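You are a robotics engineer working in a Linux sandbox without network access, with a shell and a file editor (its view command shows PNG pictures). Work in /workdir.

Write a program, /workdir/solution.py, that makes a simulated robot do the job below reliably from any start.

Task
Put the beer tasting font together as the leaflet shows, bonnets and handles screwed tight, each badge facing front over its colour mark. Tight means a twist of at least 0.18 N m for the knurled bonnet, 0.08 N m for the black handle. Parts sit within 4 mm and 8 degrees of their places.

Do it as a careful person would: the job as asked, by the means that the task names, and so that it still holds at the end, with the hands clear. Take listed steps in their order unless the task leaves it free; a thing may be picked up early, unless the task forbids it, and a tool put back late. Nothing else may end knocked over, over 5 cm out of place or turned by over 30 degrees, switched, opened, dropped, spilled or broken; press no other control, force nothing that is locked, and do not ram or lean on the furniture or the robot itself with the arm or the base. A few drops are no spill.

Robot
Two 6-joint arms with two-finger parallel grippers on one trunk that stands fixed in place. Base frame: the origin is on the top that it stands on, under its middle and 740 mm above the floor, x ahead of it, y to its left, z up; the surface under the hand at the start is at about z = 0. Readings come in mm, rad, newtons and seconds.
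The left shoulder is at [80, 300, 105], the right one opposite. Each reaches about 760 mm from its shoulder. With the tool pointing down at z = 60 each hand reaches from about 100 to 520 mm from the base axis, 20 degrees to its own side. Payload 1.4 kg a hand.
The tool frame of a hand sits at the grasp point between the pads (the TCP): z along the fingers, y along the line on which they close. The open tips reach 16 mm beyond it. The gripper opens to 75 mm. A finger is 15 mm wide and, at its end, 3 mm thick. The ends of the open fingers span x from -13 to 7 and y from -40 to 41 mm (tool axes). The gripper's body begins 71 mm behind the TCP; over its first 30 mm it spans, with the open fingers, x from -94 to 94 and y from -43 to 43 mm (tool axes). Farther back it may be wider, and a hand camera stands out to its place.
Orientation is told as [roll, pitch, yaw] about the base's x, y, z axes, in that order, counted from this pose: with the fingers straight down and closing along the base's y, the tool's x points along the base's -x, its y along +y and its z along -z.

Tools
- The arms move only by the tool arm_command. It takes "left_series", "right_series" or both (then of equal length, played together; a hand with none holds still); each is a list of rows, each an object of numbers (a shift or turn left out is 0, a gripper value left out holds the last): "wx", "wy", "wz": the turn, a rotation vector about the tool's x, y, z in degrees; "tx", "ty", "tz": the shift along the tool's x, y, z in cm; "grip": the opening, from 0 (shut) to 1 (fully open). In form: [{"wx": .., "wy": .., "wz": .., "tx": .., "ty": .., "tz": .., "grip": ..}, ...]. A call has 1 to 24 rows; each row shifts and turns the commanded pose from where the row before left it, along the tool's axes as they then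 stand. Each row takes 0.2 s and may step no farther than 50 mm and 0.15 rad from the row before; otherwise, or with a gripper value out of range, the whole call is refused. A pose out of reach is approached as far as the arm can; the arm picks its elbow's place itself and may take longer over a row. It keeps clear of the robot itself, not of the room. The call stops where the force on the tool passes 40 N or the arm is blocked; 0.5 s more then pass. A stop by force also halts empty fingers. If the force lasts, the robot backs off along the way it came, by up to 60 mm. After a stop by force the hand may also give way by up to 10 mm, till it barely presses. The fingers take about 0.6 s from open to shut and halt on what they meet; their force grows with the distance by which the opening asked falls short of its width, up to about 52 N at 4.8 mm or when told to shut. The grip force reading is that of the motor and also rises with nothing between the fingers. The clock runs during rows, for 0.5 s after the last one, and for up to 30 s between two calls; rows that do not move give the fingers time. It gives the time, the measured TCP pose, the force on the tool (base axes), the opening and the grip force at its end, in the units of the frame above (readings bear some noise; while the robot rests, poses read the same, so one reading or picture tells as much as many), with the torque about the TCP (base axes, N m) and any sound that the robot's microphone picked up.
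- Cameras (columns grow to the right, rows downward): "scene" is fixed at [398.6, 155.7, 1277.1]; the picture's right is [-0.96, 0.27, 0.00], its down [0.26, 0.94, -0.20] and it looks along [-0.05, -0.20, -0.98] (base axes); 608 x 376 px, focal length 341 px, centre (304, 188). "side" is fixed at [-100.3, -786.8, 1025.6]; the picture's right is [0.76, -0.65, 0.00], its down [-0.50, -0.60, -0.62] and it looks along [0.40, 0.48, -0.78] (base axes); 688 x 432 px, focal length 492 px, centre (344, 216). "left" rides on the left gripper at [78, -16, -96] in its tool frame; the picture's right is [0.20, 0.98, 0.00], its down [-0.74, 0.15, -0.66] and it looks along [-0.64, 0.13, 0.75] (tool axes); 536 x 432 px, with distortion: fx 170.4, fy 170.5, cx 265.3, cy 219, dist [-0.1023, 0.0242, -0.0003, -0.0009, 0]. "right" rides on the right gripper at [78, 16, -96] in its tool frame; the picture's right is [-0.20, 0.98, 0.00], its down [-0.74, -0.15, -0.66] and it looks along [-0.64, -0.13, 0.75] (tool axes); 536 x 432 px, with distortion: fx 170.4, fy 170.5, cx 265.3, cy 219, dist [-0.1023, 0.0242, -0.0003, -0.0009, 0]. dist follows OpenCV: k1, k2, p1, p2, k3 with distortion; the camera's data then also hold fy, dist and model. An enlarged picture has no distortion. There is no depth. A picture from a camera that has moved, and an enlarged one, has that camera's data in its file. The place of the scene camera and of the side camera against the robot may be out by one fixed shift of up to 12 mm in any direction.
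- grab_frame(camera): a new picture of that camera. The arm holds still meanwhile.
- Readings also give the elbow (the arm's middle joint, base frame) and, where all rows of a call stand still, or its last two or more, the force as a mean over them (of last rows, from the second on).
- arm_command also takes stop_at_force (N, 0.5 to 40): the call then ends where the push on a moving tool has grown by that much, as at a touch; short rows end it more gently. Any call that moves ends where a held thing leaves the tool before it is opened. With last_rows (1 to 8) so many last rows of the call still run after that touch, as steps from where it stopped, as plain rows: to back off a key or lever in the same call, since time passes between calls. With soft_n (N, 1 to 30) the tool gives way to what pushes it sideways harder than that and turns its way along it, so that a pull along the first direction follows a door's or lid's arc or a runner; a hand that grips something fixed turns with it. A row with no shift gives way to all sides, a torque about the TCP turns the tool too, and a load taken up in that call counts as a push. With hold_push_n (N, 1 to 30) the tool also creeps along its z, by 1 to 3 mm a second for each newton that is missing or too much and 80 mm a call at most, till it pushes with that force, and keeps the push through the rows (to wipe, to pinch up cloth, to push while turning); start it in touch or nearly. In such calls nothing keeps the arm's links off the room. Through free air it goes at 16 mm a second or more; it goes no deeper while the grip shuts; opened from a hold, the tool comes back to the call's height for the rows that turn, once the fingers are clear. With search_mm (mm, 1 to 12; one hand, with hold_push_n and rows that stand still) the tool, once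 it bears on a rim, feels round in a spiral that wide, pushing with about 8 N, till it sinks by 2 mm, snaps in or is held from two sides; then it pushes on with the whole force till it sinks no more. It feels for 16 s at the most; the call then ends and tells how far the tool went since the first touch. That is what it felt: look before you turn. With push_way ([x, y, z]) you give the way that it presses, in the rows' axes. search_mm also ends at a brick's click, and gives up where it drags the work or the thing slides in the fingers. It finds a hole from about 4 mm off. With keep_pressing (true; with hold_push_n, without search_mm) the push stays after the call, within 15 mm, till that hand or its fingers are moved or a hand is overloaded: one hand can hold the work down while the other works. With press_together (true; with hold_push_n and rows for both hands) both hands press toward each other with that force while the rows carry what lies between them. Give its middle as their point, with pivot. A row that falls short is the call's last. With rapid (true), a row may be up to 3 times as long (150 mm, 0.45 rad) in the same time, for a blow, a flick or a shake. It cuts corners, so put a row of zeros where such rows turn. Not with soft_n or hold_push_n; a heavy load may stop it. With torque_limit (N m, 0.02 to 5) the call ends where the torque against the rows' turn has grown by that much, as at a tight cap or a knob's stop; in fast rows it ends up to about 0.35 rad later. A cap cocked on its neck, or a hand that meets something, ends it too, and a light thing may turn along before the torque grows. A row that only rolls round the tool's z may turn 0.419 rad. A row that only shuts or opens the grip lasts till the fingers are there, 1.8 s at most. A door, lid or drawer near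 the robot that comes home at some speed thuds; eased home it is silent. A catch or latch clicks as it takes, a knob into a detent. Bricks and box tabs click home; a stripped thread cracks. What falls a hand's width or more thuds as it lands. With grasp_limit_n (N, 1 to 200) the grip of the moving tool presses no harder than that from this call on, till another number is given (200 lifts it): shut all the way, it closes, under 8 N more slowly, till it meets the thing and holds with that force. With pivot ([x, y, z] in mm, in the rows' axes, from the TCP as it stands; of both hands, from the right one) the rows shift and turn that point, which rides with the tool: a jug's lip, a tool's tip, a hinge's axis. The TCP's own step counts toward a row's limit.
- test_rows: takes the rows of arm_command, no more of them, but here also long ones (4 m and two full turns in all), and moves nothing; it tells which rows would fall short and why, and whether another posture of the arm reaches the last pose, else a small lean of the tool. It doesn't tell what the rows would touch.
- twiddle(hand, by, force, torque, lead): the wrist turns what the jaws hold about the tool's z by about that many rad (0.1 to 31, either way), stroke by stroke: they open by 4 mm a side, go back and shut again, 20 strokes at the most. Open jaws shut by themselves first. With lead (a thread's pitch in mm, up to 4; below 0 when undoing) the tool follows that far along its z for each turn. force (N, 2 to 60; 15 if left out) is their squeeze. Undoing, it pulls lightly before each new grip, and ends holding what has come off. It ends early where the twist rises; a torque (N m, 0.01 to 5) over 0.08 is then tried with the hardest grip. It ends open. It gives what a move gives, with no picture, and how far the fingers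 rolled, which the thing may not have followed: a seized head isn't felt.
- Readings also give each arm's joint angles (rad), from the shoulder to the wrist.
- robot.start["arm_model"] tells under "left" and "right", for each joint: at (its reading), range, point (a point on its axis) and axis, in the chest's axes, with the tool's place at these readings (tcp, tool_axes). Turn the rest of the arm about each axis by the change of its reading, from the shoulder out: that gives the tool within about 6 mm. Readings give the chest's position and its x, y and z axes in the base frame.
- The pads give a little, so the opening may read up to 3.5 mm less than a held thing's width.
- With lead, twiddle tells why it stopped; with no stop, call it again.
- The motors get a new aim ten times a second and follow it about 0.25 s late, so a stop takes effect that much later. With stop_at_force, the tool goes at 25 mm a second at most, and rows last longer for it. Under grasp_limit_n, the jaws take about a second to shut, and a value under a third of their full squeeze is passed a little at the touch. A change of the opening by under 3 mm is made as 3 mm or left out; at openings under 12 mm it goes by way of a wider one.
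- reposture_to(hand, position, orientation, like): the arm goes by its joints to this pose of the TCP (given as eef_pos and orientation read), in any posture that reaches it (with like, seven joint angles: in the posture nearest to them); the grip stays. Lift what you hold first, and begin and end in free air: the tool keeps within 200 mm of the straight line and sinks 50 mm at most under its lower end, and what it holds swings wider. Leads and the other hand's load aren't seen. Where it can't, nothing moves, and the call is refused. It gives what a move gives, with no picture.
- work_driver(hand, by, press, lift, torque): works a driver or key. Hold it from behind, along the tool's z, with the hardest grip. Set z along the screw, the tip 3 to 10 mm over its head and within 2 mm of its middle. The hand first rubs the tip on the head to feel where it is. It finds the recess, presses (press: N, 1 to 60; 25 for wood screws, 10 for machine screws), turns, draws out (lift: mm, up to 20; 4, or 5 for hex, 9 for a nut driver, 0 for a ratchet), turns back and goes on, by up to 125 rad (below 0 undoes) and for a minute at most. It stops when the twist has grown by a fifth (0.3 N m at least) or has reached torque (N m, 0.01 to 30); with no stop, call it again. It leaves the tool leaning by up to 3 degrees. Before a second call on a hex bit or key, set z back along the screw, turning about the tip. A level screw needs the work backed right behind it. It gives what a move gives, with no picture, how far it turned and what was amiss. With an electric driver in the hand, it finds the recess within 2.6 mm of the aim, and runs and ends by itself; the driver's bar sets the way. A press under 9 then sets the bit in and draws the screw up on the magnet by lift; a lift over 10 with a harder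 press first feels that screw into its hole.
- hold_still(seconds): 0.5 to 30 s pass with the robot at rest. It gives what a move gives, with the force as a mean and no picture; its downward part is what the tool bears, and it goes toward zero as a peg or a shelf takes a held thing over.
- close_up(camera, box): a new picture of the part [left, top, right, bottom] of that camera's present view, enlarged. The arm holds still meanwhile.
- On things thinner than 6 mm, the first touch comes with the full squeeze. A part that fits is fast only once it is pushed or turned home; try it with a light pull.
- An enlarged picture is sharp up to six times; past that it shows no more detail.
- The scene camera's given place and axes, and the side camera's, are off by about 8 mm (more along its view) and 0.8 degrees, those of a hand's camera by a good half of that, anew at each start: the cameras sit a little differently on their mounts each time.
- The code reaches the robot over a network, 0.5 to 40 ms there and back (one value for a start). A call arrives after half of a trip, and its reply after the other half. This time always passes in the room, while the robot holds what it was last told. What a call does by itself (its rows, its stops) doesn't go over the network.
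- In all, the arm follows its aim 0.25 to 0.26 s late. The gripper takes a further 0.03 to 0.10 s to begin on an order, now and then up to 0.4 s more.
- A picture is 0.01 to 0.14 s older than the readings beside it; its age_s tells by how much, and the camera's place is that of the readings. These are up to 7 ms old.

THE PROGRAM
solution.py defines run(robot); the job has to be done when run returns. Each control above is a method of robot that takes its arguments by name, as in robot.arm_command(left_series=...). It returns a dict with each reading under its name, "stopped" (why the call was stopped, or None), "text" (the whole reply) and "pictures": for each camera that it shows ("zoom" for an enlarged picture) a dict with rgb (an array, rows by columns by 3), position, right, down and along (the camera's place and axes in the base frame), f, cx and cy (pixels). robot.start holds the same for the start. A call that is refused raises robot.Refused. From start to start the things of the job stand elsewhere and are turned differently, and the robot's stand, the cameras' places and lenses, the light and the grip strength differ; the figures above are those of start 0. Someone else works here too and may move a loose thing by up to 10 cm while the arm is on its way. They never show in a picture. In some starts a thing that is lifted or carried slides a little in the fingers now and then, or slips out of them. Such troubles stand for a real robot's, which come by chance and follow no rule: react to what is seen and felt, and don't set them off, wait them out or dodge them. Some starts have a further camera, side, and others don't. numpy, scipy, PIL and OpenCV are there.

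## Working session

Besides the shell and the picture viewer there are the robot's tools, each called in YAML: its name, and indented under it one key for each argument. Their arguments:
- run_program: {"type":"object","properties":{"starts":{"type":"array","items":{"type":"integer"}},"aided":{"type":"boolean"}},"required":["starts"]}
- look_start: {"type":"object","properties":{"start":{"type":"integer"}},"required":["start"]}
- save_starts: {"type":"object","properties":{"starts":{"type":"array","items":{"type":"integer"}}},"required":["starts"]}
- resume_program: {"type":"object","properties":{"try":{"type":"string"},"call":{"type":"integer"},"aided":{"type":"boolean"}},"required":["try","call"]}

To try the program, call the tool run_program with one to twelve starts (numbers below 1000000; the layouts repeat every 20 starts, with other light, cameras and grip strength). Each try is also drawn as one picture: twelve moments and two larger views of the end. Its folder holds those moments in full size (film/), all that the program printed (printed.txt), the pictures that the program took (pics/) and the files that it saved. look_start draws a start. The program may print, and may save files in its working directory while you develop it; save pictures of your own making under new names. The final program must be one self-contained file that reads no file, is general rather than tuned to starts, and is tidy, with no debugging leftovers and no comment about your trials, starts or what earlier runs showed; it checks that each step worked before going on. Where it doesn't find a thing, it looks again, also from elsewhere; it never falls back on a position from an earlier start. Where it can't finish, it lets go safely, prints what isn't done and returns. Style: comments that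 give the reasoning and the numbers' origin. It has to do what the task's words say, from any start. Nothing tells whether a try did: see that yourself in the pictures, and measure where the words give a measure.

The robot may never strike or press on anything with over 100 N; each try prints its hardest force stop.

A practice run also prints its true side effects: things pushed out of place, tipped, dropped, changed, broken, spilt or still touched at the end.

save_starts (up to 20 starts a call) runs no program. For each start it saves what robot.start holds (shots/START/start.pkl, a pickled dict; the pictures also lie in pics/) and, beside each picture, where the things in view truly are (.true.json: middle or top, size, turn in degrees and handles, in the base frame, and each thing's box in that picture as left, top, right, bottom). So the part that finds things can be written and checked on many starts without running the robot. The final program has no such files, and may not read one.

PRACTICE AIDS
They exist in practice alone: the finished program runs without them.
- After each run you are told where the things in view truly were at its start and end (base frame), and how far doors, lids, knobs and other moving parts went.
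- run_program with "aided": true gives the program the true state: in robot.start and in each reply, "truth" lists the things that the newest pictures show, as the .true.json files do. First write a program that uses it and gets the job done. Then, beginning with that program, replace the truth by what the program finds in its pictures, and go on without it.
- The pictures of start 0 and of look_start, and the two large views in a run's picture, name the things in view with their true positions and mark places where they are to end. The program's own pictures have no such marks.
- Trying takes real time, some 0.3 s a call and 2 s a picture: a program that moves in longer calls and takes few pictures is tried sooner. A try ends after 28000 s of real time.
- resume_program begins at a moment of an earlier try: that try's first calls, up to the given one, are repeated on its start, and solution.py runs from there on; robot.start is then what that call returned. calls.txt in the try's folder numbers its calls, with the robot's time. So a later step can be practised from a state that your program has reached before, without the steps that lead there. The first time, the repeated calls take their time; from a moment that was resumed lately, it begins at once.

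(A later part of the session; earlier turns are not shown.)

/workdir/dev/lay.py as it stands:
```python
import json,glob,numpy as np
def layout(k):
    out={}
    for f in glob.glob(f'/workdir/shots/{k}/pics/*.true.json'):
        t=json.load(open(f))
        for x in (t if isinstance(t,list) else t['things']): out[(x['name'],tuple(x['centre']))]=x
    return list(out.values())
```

```bash
cd /workdir && cat src/i_skills.py src/j_job.py
```

```text
# ======================================================================== picking and placing

def look_at_part(arm, part, least=.35):
    unsure = math.sqrt(np.trace(arm.expect(part)[1][:3, :3]))
    pictures = arm.pictures((part.centre(), max(part.radius, 25) + 2 * unsure + 8))
    if part.kind in PATCHES or part.centre()[2] > 12:
        sight_marks(arm, part.centre(), pictures)
    return arm.sight(part, pictures, least)


def raised(arm, T, width, ignore, most):
    """T, raised by as much of most as the arm can do in comfort."""
    for lift in np.linspace(most, 0, 4):
        if lift == 0 or arm.ease([shift(z=lift) @ T], width, ignore) > .1:
            return shift(z=lift) @ T


def reach_for(arm, part, grasp, least=.35):
    """Brings the open fingers round a part, looking anew from afar, from near and from there:
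    someone may move it at the last moment."""
    def tool():
        return part.T @ grasp.G

    def look():
        if not look_at_part(arm, part, least):
            raise Lost(f'the {part.name} is not where it was')

    arm.bench.clear_for(arm)
    off = way_off(part, part.T, tool())
    arm.travel(raised(arm, off @ tool(), grasp.opening, part, 60), grasp.opening)
    look()
    if arm.ease([tool(), off @ tool()], grasp.opening, part) < -.25:
        raise Failed(f'the {part.name} cannot be taken this way')
    arm.nudge(off @ tool(), step=25)
    look()
    arm.settle(off @ tool(), 2.5)
    arm.nudge(tool(), step=10)
    try:
        look()
    except Lost:
        arm.glide(off @ tool(), step=15)
        raise
    arm.settle(tool(), .8, tries=4)


def let_go(arm, part, opening):
    arm.open(opening)
    arm.nudge(way_off(part, part.T, arm.tool()) @ arm.tool(), learn=0, step=10)


def grip_doubt(part, grip, slide, swing):
    """The pads fix a part but for sliding and swinging between them; a disc held by its
    rim can also roll."""
    sideways = swing / 2 if part.kind == 'badge' else .008
    carried = adjoint(inv(grip) @ shift(z=8))
    return carried @ spread(slide, .3, slide, sideways, swing, .015) @ carried.T


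def respin(part, T):
    """Describes a part by T, another of the poses in which it looks the same."""
    carried = adjoint(inv(T) @ part.T)
    part.T, part.doubt = T, carried @ part.doubt @ carried.T


def pick(carry):
    arm, grasp, part = carry.arm, carry.grasp, carry.start.part
    respin(part, carry.start_T)
    reach_for(arm, part, grasp)
    arm.close(grasp.force)
    if not arm.feels(grasp.width):
        let_go(arm, part, grasp.opening)
        raise Lost(f'the fingers missed the {part.name}')
    # Shutting has centred the part between the pads and squared it with them.
    arm.grip = twist(untwist(inv(arm.tool()) @ part.T @ grasp.G) * [1, 0, 1, 0, 1, 0]) @ inv(grasp.G)
    arm.held, arm.held_width, part.board = part, grasp.width, None
    arm.follow([shift(z=carry.start.entry + 10) @ arm.command], step=8)
    arm.glide(raised(arm, arm.tool(), grasp.width, part, 60), step=25)
    look_in_hand(arm, arm.pictures((part.centre(), part.radius + 15), wide=part.kind not in PATCHES))


def look_in_hand(arm, pictures):
    """Finds how the part sits in the fingers, in which it may have slid at any time."""
    for slide, swing, least in ((1.5, .04, .45), (4, .15, .35)):
        arm.held.doubt = grip_doubt(arm.held, arm.grip, slide, swing)
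        if arm.sight(arm.held, pictures, least):
            return True
    return False


def place(carry):
    """Brings the held part to its stop, lowers it till it sits, and lets go."""
    arm, stop, part, bench = carry.arm, carry.end, carry.end.part, carry.arm.bench
    long = part.kind not in PATCHES

    def tool(height):
        return shift(*stop.way * height) @ carry.end_T @ inv(arm.grip)

    def height_now():
        return (part.T[:3, 3] - carry.end_T[:3, 3]) @ stop.way

    over, spot = stop.entry + 6, carry.end_T[:3, 3] + stop.way * stop.entry
    arm.travel(tool(over + 40) if long else raised(arm, tool(over), arm.held_width, part, 24))
    for _ in range(2):
        pictures = arm.pictures((spot, 150 if long else 65))
        sight_marks(arm, spot, pictures)
        look_in_hand(arm, pictures)
        if long:
            # The fingers hide the far end of a long part, so its own camera cannot tell where
            # along its length it is held.
            part.doubt[0, 0] += 25
            bench.watch(part)
        arm.nudge(tool(over))
        arm.settle(tool(over), .7, arm.grip[:3, 3], tries=5)
        LOG('over', part.T[:3, 3] - carry.end_T[:3, 3])
    for height in np.linspace(over, -2, math.ceil((over + 2) / 9) + 1)[1:]:
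        arm.nudge(tool(height), learn=0, step=4)
        LOG('down', height, part.T[:3, 3] - carry.end_T[:3, 3], arm.value('force'))
        # Left behind by its aim, the part stands on a rim: it is rubbed round in widening rings.
        rings = [2., 3.5, 5.]
        while height_now() > max(height, 0) + 3.5 and rings:
            ring = [shift(rings[0] * math.cos(a), rings[0] * math.sin(a)) for a in np.arange(8) * 45 * DEG]
            arm.follow([S @ arm.command for S in ring + [np.eye(4)]])
            LOG('wiggle', rings[0], part.T[:3, 3] - carry.end_T[:3, 3], arm.value('force'))
            rings.pop(0)
        if height_now() > max(height, 0) + 3.5:
            arm.nudge(tool(over), learn=0)
            raise Failed(f'the {part.name} does not go in')
    if part.kind == 'tray':
        # An end that has come down on a rail slides off it, whichever it is.
        arm.follow([shift(*way * 7 * carry.end_T[:3, 0]) @ arm.command for way in (1, -1, 0)], step=4)
    let_go(arm, part, carry.grasp.opening)


def poke(bench, part, path, leading):
    """Leads the shut fingertips along a path in the font's axes, coming and going from above.
    The path is that of their foremost edge if leading, else that of their lowest."""
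    def tips(heading, tilt, aside):
        ahead = leading * (13 * math.cos(tilt) * math.cos(heading) + 3.4 * abs(math.sin(heading)))
        points = [np.add(path[0], (-15, 0, 40)), np.add(path[0], (0, 0, 12)), *path, np.add(path[-1], (-15, 0, 30))]
        return [bench.font.T @ cornered(point + np.array([-ahead, aside, 0]), heading, tilt) for point in points]

    ways = itertools.product(np.arange(-60, 61, 15) * DEG, np.arange(38, 57, 3) * DEG, (0,) if leading else (0, -47, 47))
    options = [(arm.ease(tips(*way), 0, part) - .1 * abs(way[0]), arm, way) for way in ways for arm in bench.arms.values()]
    ease, arm, way = max(options, key=lambda option: option[0])
    LOG('poke', arm.hand, ease, way)
    if ease < -.25:
        raise Failed(f'no finger reaches the {part.name}')
    far, near, first, *rest, last = tips(*way)
    bench.clear_for(arm)
    arm.travel(far, 0)
    arm.sight(bench.font, arm.pictures((part.centre(), 150)))
    arm.nudge(near)
    arm.settle(near, 1.2, tries=2)
    arm.nudge(first, *rest, learn=0, step=4)
    arm.nudge(last, learn=0, step=12)


def push_home(bench, tray):
    """Pushes the tray by the middle of its front till it lies against the fence."""
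    front, home = apply(inv(bench.font.T), tray.centre())[0] - 28, FENCE_X - 55.5
    poke(bench, tray, [(x, 0, PLATE_TOP + 8) for x in (front - 10, home + 3, home - 10)], True)


def slide_grid(bench, grid):
    """Drags a grid whose feet stand on the tray's rim to its place, and rubs it round there.
    Aiming 3 mm under its top presses with a few newtons."""
    x, y, z = apply(inv(bench.font.T) @ grid.T, (0, 0, grid.height))
    rub = [(TRAY_X - 18 + dx, dy, z - 4) for dx, dy in ((0, 0), (0, 3), (0, -3), (-3, 0), (3, 0))]
    poke(bench, grid, [(x - 18, y, z - 4), *rub, (TRAY_X - 15, 0, z + 10)], False)


# ======================================================================== screwing

# How far the part sinks in its three turns (mm), and the twist at which turning stops (N m).
# The twists are well over the 0.18 and 0.08 asked for, as the wrist reads them only to 0.1.
THREADS = {'bonnet': (4., .32), 'handle': (3., .22)}
STROKE_STEP = 8 * DEG


def best_stroke(bench, part):
    """The arm, the grasp and the headings, falling, for the longest free stroke round a part."""
    options, headings = [], np.arange(16, -17, -1) * STROKE_STEP
    for arm, grasp in itertools.product(bench.arms.values(), list_grasps(part.kind)):
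        if grasp.cost < .4:
            tools = [flat(*part.T[:2, 3], heading, part.T[2, 3]) @ grasp.G for heading in headings]
            eases = [arm.ease([T, shift(z=-4) @ T], grasp.opening, part) for T in tools]
            for first in range(len(tools)):
                if eases[first] > 0 and arm.ease([way_off(part, part.T, tools[first]) @ tools[first]], grasp.opening, part) > 0:
                    options += [((last - first) * math.sqrt(min(eases[first:last + 1])) / (1 + grasp.cost), arm, grasp, headings[first:last + 1])
                                for last in range(first + 3, min(first + 13, len(tools))) if min(eases[first:last + 1]) > 0]
    if not options:
        raise Failed(f'no arm can turn the {part.name}')
    return max(options, key=lambda option: option[0])[1:]


def screw(bench, part, seat):
    """Screws a part that rests on its thread down to seat, stroke by stroke, till two strokes
    running are stopped by the twist."""
    drop, torque = THREADS[part.kind]
    arm, grasp, headings = best_stroke(bench, part)
    LOG('stroke', arm.hand, headings[[0, -1]] / DEG, lean_of(grasp.G @ FINGERS_DOWN) / DEG)
    turned, stops = 0., 0

    def rest(heading):
        return flat(*seat[:2, 3], heading, seat[2, 3] + drop * max(1 - turned / (6 * math.pi), 0))

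    bench.put(part, rest(headings[0]), spread(.3, .3, 1.5, .005, .005, .001))
    reach_for(arm, part, grasp, least=0)
    while stops < 2 and turned < 10 * math.pi:
        arm.close(38)
        if not arm.feels(grasp.width):
            let_go(arm, part, grasp.opening)
            raise Lost(f'the {part.name} is not on its tap')
        before = arm.tool()
        # A push of some newtons, from aiming 2 mm low, starts the thread.
        free = arm.nudge(*[shift(z=-2) @ rest(h) @ grasp.G for h in headings[1:]], learn=0, step=49, torque_limit=torque)
        stroke = yaw_of(before @ inv(arm.tool()))
        turned, stops = turned + stroke, 0 if free else stops + 1
        LOG('turn', round(stroke / DEG), round(turned / DEG), free, arm.value('wrist_torque'), arm.value('force'), arm.miss(rest(headings[0] - stroke) @ grasp.G))
        arm.open(grasp.opening)
        part.T = rest(headings[0])
        if stops < 2:
            back = [h for h in headings[::-1] if h > headings[0] - stroke + STROKE_STEP / 2] or headings[:1]
            arm.nudge(*[rest(h) @ grasp.G for h in back], learn=.3, step=49)
            arm.settle(part.T @ grasp.G, 2, tries=2)
    let_go(arm, part, grasp.opening)
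    return stops == 2


# ======================================================================== the job

# For each kind: the height of its foot when the job is done, when it is let go, and when it
# first meets something on the way down (mm over the table), measured on the assembled font.
HEIGHTS = {'pin': (172, 172, 198), 'washer': (198, 202, 238), 'bonnet': (191, 195, 238),
           'handle': (224.5, 227.5, 238), 'badge': (199, 199, 215)}


def relays(bench, part):
    """Stops at which a part may be put down to be gripped anew."""
    stops = [Stop(part, T, 16) for T in stored_places(bench, part.kind)]
    front, spots = apply(bench.font.T, (-240, -30, 0)), []
    others = [thing for thing in bench.obstacles() if thing is not part]
    for spot in sorted(np.c_[lattice((120, 30), (420, 30)) + (290, -50), np.full(9 * 29, 15)], key=lambda p: math.dist(p, front)):
        if (len(spots) < 4 and all(math.dist(spot, other) > 110 for other in spots)
                and all(thing.distance(spot[None])[0] > part.radius + 15 for thing in others)):
            spots.append(spot)
    return stops + [Stop(part, T, 4) for spot in spots for T in resting_poses(bench, part, spot, 8)
                    if not (part.kind == 'pin' and T[2, 2] > .9)]


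def next_carry(bench, goal):
    """The carry to the goal, or else the first of two or three that lead there."""
    part, grasps = goal.part, list_grasps(goal.part.kind)
    start = Stop(part, part.T, 16)
    direct = best_carry(bench, grasps, start, goal)
    if direct:
        return direct
    stops = relays(bench, part)
    firsts = [carry for carry in (best_carry(bench, grasps, start, stop) for stop in stops) if carry]
    lasts = {stop: best_carry(bench, grasps, stop, goal) for stop in stops}
    twos = [carry for carry in firsts if lasts[carry.end]]
    if twos:
        return max(twos, key=lambda carry: min(carry.merit, lasts[carry.end].merit))
    for carry in sorted(firsts, key=lambda carry: -carry.merit):
        if any(lasts[stop] and best_carry(bench, grasps, carry.end, stop) for stop in stops):
            return carry
    raise Failed(f'no arm can bring the {part.name} to its place')


def confirm(bench, arm, part, T, doubt):
    """Looks whether a part is near T, from where the arm is and then from two other sides."""
    for turned_by in (None, -.5, .5):
        bench.put(part, T, doubt)
        if turned_by is not None:
            arm = go_and_see(bench, part.centre(), 220 if part.radius > 100 else 150, 45 * DEG, turned_by, arm)
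        if arm and look_at_part(arm, part):
            if part.kind not in PATCHES:
                LOG('confirm', part.name, untwist(inv(T) @ part.T) * ([1] * 3 + [1 / DEG] * 3))
                part.doubt = part.doubt + spread(1, 1, 1, .01, .003, .003)
                bench.watch(part)
                truth('tray', 'grid')
            LOG('confirm', part.name, untwist(inv(T) @ part.T) * ([1] * 3 + [1 / DEG] * 3))
            return
    raise Lost(f'the {part.name} is not where it was put')


def sits(part, T, within=3.):
    """Whether the part is so near T; 4 mm are allowed."""
    middle = np.linalg.norm(part.centre() - apply(T, part.middle))
    return middle < within and min(apart(part.T, T @ S)[1] for S in symmetries(part.kind)) < 10 * DEG


def bring(bench, goal, done):
    """Carries a part to the goal, come what may, till done(arm) says that it sits there."""
    part, trouble = goal.part, None
    for _ in range(10):
        arm = None
        try:
            if part not in bench.things:
                hunt(bench, part)
            carry = next_carry(bench, goal)
            arm = carry.arm
            LOG('carry', part.name, arm.hand, 'final' if carry.end is goal else carry.end.T[:3, 3], round(carry.ease, 2), untwist(carry.grasp.G).round(1))
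            pick(carry)
            for again in (True, True, False):
                try:
                    place(carry)
                    break
                except Failed:
                    if not (arm.held and again):
                        raise
            if carry.end is not goal:
                confirm(bench, arm, part, carry.end_T, resting_doubt(part, carry.end_T, 4))
            elif done(arm):
                return
        except Failed as failure:
            trouble = failure
            LOG('TROUBLE', failure)
            if arm and arm.held:
                raise
            if isinstance(failure, Lost):
                bench.forget(part)
            elif arm is None:
                break
    raise Failed(f'the {part.name} is not in its place: {trouble}')


def fit_tray(bench, tray):
    """The hand would hit the spouts over the tray's place. So the tray is set down with only
    its back 19 mm between the rails, and pushed in from there."""
    outside, home = (bench.font.T @ flat(x, 0, math.pi / 2, PLATE_TOP) for x in (-141.5, TRAY_X))
    doubt = spread(2.5, 2.5, 2, .01, .015, .015)

    def done(arm):
        confirm(bench, go_and_see(bench, tray.centre(), 220, 40 * DEG, 0., arm), tray, outside, doubt)
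        if tray.centre()[2] > PLATE_TOP + 13.5:
            return False
        push_home(bench, tray)
        confirm(bench, go_and_see(bench, tray.centre(), 220, 40 * DEG, 0., arm), tray, home, doubt)
        return sits(tray, home)

    bring(bench, Stop(tray, outside, 10), done)
    bench.put(tray, home)


def fit_grid(bench, grid, tray):
    """To pass under the spouts, the grid is held leaning by 45 degrees. Its front edge is set on
    the tray's rim; let go, it tips down, and its chamfered feet centre it. They do so from 2 mm
    too far back to 6 mm too far forward, so the aim is forward."""
    hinge = shift(TRAY_X - 27.8, 0, PLATE_TOP + 22.2)
    leaning, home = (bench.font.T @ shift(x) @ hinge @ turn(Y, -lean) @ flat(27.8, 0, math.pi / 2, -6.2)
                     for x, lean in ((-3.5, 45 * DEG), (0, 0)))

    def done(arm):
        for tries_left in (3, 2, 1, 0):
            confirm(bench, go_and_see(bench, apply(home, grid.middle), 220, 40 * DEG, 0., arm), grid, home, spread(3, 3, 2, .05, .01, .02))
            if sits(grid, home, 2.2 if tries_left else 3.5):
                return True
            if not tries_left or not sits(grid, home, 20):
                return False
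            slide_grid(bench, grid)
            push_home(bench, tray)

    bring(bench, Stop(grid, leaning, 10, leaning[:3, 2]), done)


def goal_of(bench, part, y):
    _, let_go_at, met_at = HEIGHTS[part.kind]
    return Stop(part, bench.font.T @ shift(0 if part.kind == 'badge' else TAP_X, y, let_go_at), met_at - let_go_at)


def fit_part(bench, part, y):
    goal = goal_of(bench, part, y)
    seat = shift(z=HEIGHTS[part.kind][0] - goal.T[2, 3]) @ goal.T
    rests = seat if part.kind == 'washer' else goal.T

    def done(arm):
        confirm(bench, arm, part, rests, spread(.8, .8, 2.5, .02, .02, .02))
        return sits(part, rests)

    bring(bench, goal, done)
    bench.put(part, rests)
    checkpoint(bench)


def run(robot):
    bench = Bench(robot)
    survey(bench)
    colours = read_marks(bench)
    parts = [thing for thing in bench.things if thing.kind]
    bench.parts, bench.colours = parts, colours
    missing = check_boards(bench)
    LOG(colours, [p.name for p in parts if p.colour], 'missing', [p.name for p in missing])
    checkpoint(bench)
    rest(bench)


def rest(bench):
    parts, colours = bench.parts, bench.colours
    earlier, bench.earlier = bench.earlier, {}
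    for part in parts:
        if part not in bench.things:
            hunt(bench, part)
            LOG('found', part.name, part.centre(), part.T[:3, 2])
    bench.earlier = earlier
    of = lambda kind: [p for p in parts if p.kind == kind]
    done = bench.__dict__.setdefault('done', set())
    if 'tray' not in done:
        fit_tray(bench, of('tray')[0]); done.add('tray'); checkpoint(bench)
    if 'grid' not in done:
        fit_grid(bench, of('grid')[0], of('tray')[0]); done.add('grid'); checkpoint(bench)
    for kind in ('pin', 'washer', 'bonnet', 'handle'):
        for part, y in zip(of(kind), (-95, 0, 95) if kind != 'handle' else (95, 0, -95)):
            if (kind, y) not in done:
                done.add((kind, y))
                fit_part(bench, part, y)
            if kind in THREADS and (kind, y, 1) not in done:
                LOG('screwed', screw(bench, part, bench.font.T @ shift(TAP_X, y, HEIGHTS[kind][0])))
                done.add((kind, y, 1)); checkpoint(bench)
    for part in of('badge'):
        if part.colour not in done:
            done.add(part.colour)
            fit_part(bench, part, (95, 0, -95)[colours.index(part.colour)])
    bench.clear_for()
```

```bash
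cd /workdir && cat dev/harness.py dev/ed.py dev/off.py dev/t19.py lg vf v par; ls runs
```

```text
# ---------------------------------------------------------------- practice harness (not in the final program)
import pickle, time, traceback, os
np.set_printoptions(precision=2, suppress=True, linewidth=200)
class Spy:
    def __init__(s, robot, n=0):
        s._r, s.n, s.log, s.start, s.Refused, s.truth = robot, n, [], robot.start, robot.Refused, robot.start.get('truth')
    def __getattr__(s, k):
        f = getattr(s._r, k)
        def call(**kw):
            s.n += 1
            r = f(**kw)
            if r.get('truth'): s.truth = r['truth']
            s.log.append((s.n, k, kw, {a: b for a, b in r.items() if a != 'pictures'}))
            if k == 'arm_command' and r['stopped']: LOG('stopped', r['stopped'])
            return r
        return call
class Pk(pickle.Pickler):
    def persistent_id(s, o):
        if isinstance(o, Spy): return 'robot'
        if isinstance(o, type) and globals().get(o.__name__) is o and o.__module__ == Bench.__module__: return o.__name__
class Upk(pickle.Unpickler):
    def persistent_load(s, k): return SPY if k == 'robot' else globals()[k]
def checkpoint(b):
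    r = b.readings; b.readings = {k: v for k, v in r.items() if k != 'pictures'}
    for a in b.arms.values(): a.lens.cache = {}
    for ps in b.earlier.values():
        for p in ps: p.cache = {}
    with open(f'ck{SPY.n}.pkl', 'wb') as f: Pk(f).dump(b)
    LOG('checkpoint', SPY.n)
def restore(path):
    SPY.n = int(path.split('ck')[-1].split('.')[0])
    BENCHES.append(Upk(open('/workdir/runs/' + path, 'rb')).load()); return BENCHES[-1]
def LOG(*a):
    with open('log.txt', 'a') as f: print(f'[{SPY.n}]', *a, file=f)
def draw(p, items, blockers=(), px=5):
    im = np.ascontiguousarray(p.rgb).copy()
    for solids, T in items:
        E = seen_edges(p, solids, T, blockers, px)
        for (u, v), e in zip(p.pixels(apply(inv(p.C) @ T, E[:, :3])), E):
            cv2.circle(im, (int(u * 16), int(v * 16)), 12, (0, 255, 0) if np.any(e[9:12]) else (255, 0, 255), -1, cv2.LINE_AA, 4)
    return im
NOTES = [0]
def note(self, camera, thing, pictures, fit):
    NOTES[0] += 1
    LOG('fit', NOTES[0], camera, thing.name, f'{min(fit.score,fit.all_round):.2f} {fit.hits:.0f} x', fit.x[:3], fit.x[3:] / DEG, 'sd', np.sqrt(np.diag(fit.cov))[:3])
    os.makedirs('fits', exist_ok=True)
    bl = self.blockers(thing)
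    ims = [draw(p, [(thing.solids, fit.T)], bl) for p in pictures]
    h = max(i.shape[0] for i in ims)
    im = np.hstack([np.pad(i[::-1, ::-1] if camera in SIDE else i, ((0, h - len(i)), (0, 0), (0, 0))) for i in ims])
    cv2.imwrite(f'fits/{NOTES[0]:03d}_{SPY.n}_{camera}_{thing.name.replace(" ", "")}.jpg', im[..., ::-1], [1, 92])
    if KEEP:
        ps = []
        for p in pictures:
            q = Picture.__new__(Picture); q.__dict__ = {**p.__dict__, 'cache': {}, 'C': p.C.copy()}; ps.append(q)
        with open(f'fits/{NOTES[0]:03d}.pkl', 'wb') as f: Pk(f).dump(dict(pictures=ps, thing=thing, T=fit.T, x=fit.x, blockers=bl))
KEEP = True
Bench.note = note
def truth(*names):
    SPY.grab_frame(camera='scene')
    for t in SPY.truth or ():
        if any(n in t['name'] for n in names): LOG('  truth', t['name'], t['centre'], 'yaw', t.get('yaw'), 'tilt', t.get('tilt'), t.get('foot_top_z'))
BENCHES = []
_init = Bench.__init__
def init(self, robot): BENCHES.append(self); _init(self, robot)
Bench.__init__ = init
real_run = globals().get('run')
def run(robot):
    global SPY
    SPY = Spy(robot)
    try: (globals().get('experiment') or real_run)(SPY)
    except Exception: LOG(traceback.format_exc()); print(traceback.format_exc().splitlines()[-1])
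    finally: BENCHES and checkpoint(BENCHES[-1]); pickle.dump(SPY.log, open('calls.pkl', 'wb'))
def sub(f,a,b,n=1):
    p='/workdir/src/'+f;s=open(p).read()
    assert s.count(a)>=1,(f,a[:60]);assert n!=1 or s.count(a)==1,('many',f,a[:60])
    open(p,'w').write(s.replace(a,b))
def cut(f,a,b,new):
    p='/workdir/src/'+f;s=open(p).read();i=s.index(a);j=s.index(b,i+1) if b else len(s)
    open(p,'w').write(s[:i]+new+s[j:])
import glob,pickle,sys,time,os
exec(''.join(open(f).read() for f in sorted(glob.glob('/workdir/src/*.py'))))
exec(open('/workdir/dev/lay.py').read())
np.set_printoptions(precision=2, suppress=True, linewidth=200)
FONTS=[(442,-125),(427,-139),(408,-250),(421,-143),(438,-167),(468,-143),(378,-94),(365,-88),(436,-45),(409,-162),(396,-79),(387,-67),(448,-147),(439,-55),(460,-140),(452,-12),(440,-55),(429,-142),(335,-81),(430,-118)]
class Rb: pass
def fake(k):
    r=Rb();r.start=pickle.load(open(f'/workdir/shots/{k}/start.pkl','rb'));b=Bench(r);b.readings=dict(r.start)
    for h in SIDE: setp(b,h,park_pose(h))
    b.font=font_model();b.put(b.font,flat(*FONTS[k]))
    L=layout(k);g=lambda n:[x for x in L if n in x['name'] and 'board' not in x['name']]
    P=lambda x,d=0:flat(*x['centre'][:2],(x['yaw']+d)*DEG)
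    pin=min(g('pin'),key=lambda x:x['centre'][0])
    for m,T in ((parts_board_model(),P(pin,90)@shift(75,45)),(handle_board_model(),P(g('yellow')[0],90)@shift(0,28))):
        b.put(m,T)
        for kind,y,z in STORED[m.name]:
            for x in (-75,0,75):
                p=part_model(kind);p.board=m;b.put(p,T@shift(x,y,z))
    for n in ('tray','grid'): b.put(part_model(n),P(g(n)[0]))
    for x in L:
        if 'leaflet' in x['name'] or 'card' in x['name']: b.cards=getattr(b,'cards',[])+[x]
    return b
def parts(b,kind): return [t for t in b.things if t.kind==kind]
def setp(b,h,T):
    b.readings[h+'_eef_pos']=T[:3,3];b.readings[h+'_orientation']=Rotation.from_matrix((T@FINGERS_DOWN)[:3,:3]).as_euler('xyz');b.arms[h].command=T
class Upk(pickle.Unpickler):
    def persistent_load(s,k): return None if k=='robot' else globals()[k]
def ld(p): return Upk(open(p,'rb')).load()
exec(open('dev/off.py').read())
exec(open('dev/harness.py').read().split('NOTES')[0].split("def LOG")[1].split('\n',2)[2])
ims=[]
for r,ck in (('027_start0',225),('027_start2',234),('025_start0',181),('025_start1',192)):
    fs=[f for f in sorted(glob.glob(f'runs/{r}/fits/*grid.jpg')) if ck-3<=int(f.split('/')[-1].split('_')[1])<=ck]
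    for f in fs:
        d=ld(f.rsplit('/',1)[0]+'/'+f.split('/')[-1][:3]+'.pkl');p=d['pictures'][-1]
        font=[t for t in d['blockers'] if t.name=='font'][0];g=d['thing']
        home=font.T@flat(TRAY_X,0,math.pi/2,24.2);out=[]
        H={'seat':np.eye(4),'back':shift(0,-4,3)@turn(X,-.115),'front':shift(0,4,3)@turn(X,.115),'left':shift(4,0,3)@turn(Y,-.023),'right':shift(-4,0,3)@turn(Y,.023)}
        for k,S in H.items():
            fit=search([(q,g.solids) for q in d['pictures']],home@S,spread(1,1.3,.3,.005,.002,.008),d['blockers']);out.append(f'{k} {fit.score:.2f} {fit.x[:3].round(1)}')
        print(r,f.split('/')[-1][:12],' '.join(out))
        c=p.pixels(apply(inv(p.C),g.centre())).astype(int);h=int(160*p.f/np.linalg.norm(p.C[:3,3]-g.centre()))
        im=np.pad(p.rgb,((400,400),(400,400),(0,0)))[c[1]+400-h*3//4:c[1]+400+h*3//4,c[0]+400-h:c[0]+400+h]
        ims.append(cv2.resize(im[::-1,::-1] if p.rgb.shape[1]==536 else im,(400,300),interpolation=cv2.INTER_CUBIC))
cv2.imwrite('/tmp/a.png',np.vstack([np.hstack(ims[:4]),np.hstack(ims[4:8])])[...,::-1])
#!/usr/bin/env python3
# lg RUN [from [to]] [-a]: compact log
import sys,glob,re
a=[x for x in sys.argv[1:] if x[0]!='-'];d=glob.glob(f'/workdir/runs/{a[0]}*')[0];lo=int(a[1]) if len(a)>1 else 0;hi=int(a[2]) if len(a)>2 else 1e9
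out='';n=0
for l in open(d+'/log.txt'):
    m=re.match(r'\[(\d+)\] (.*)',l)
    if m: n=int(m[1]);l=m[2]
    if not lo<=n<=hi or re.match(r' *(File "|[~^]+ *$|try: |rest\(|raise |Traceback|$)',l): continue
    l=re.sub(r'\[ +','[',re.sub(r' +',' ',l.rstrip()))
    f=re.match(r'fit (\d+) (\w+) (.*) (\d\.\d\d) (\d+) x \[(.*?)\] \[(.*?)\]',l)
    if f and '-a' not in sys.argv:
        x=max(abs(float(v)) for v in f[6].split());out+='' if '-q' in sys.argv and float(f[4])>.5 and x<3.5 else f' #{f[1]}{f[3].split()[-1][:3]}{f[4][1:]}/{f[5]}'+(f'^{x:.0f}' if x>1.5 else '')
    elif l.startswith(('over','down','turn','checkpoint')) and '-a' not in sys.argv and '-m' not in sys.argv:
        if l[0]=='t': out+=' t'+l.split()[1]+('' if 'True' in l else '!')
        if l[0]=='c': out+=f' ck{n}'
    else: out+=f'\n[{n}] '+l[:230]
print(out)
#!/usr/bin/env python3
# vf RUN scale n n n ... : fits side by side
import sys,glob
from PIL import Image,ImageDraw
run,sc=sys.argv[1],float(sys.argv[2]);d=glob.glob(f'/workdir/runs/{run}*')[0];ims=[]
for n in sys.argv[3:]:
    z=n.endswith('z');f=glob.glob(f'{d}/fits/{int(n.rstrip("z")):03d}_*.jpg')[0];i=Image.open(f)
    if z and i.width>700: i=i.crop((i.width-536,0,i.width,i.height))
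    i=i.resize((int(i.width*sc),int(i.height*sc)),Image.LANCZOS);ImageDraw.Draw(i).text((2,2),f.split('/')[-1],fill=(255,255,0));ims.append(i)
x=y=h=0;pos=[];wd=0
for i in ims:
    if x+i.width>1620 and x: x=0;y+=h;h=0
    pos.append((x,y));x+=i.width;h=max(h,i.height);wd=max(wd,x)
W=Image.new('RGB',(wd,y+h))
for i,p in zip(ims,pos): W.paste(i,p)
W.save('/tmp/a.png')
#!/usr/bin/env python3
import sys,glob
sys.path.insert(0,'/workdir/dev')
from PIL import Image,ImageDraw
import os
cols=int(sys.argv[1]);sc=float(sys.argv[2]);fs=sys.argv[3:]
ims=[]
for f in fs:
    i=Image.open(f).convert('RGB')
    if i.width>1000 and 'film' not in f: i=i.crop((i.width-536,0,i.width,i.height))
    if f.endswith('.png') and i.size==(536,432): i=i.rotate(180)
    i=i.resize((int(i.width*sc),int(i.height*sc)),Image.LANCZOS);ImageDraw.Draw(i).text((2,2),os.path.basename(f),fill=(255,255,0));ims.append(i)
w=max(i.width for i in ims);h=max(i.height for i in ims)
W=Image.new('RGB',(w*min(cols,len(ims)),h*((len(ims)+cols-1)//cols)))
for k,i in enumerate(ims): W.paste(i,(k%cols*w,k//cols*h))
W.save('/tmp/a.png')
#!/bin/bash
export OMP_NUM_THREADS=1 OPENBLAS_NUM_THREADS=1
python $1 0 1 2 3 4 5 6 7 8 9 > /tmp/o1 2>&1 & python $1 10 11 12 13 14 15 16 17 18 19 > /tmp/o2 2>&1; wait; cat /tmp/o1 /tmp/o2
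002_start0
003_start0
004_start0
005_start0
005_start1
005_start2
005_start3
005_start4
005_start6
006_start0
007_start0
008_start0
008_start20
008_start40
008_start60
009_start0
010_start13
010_start14
010_start7
010_start8
011_start0
011_start11
011_start18
011_start7
012_start0
013_start0
014_start0
015_start0
016_start0
017_start0
018_start0
019_start0
020_start0
021_start0
022_start0
023_start0
024_start0
025_start0
025_start1
025_start2
026_start0
026_start1
026_start2
027_start0
027_start2
```

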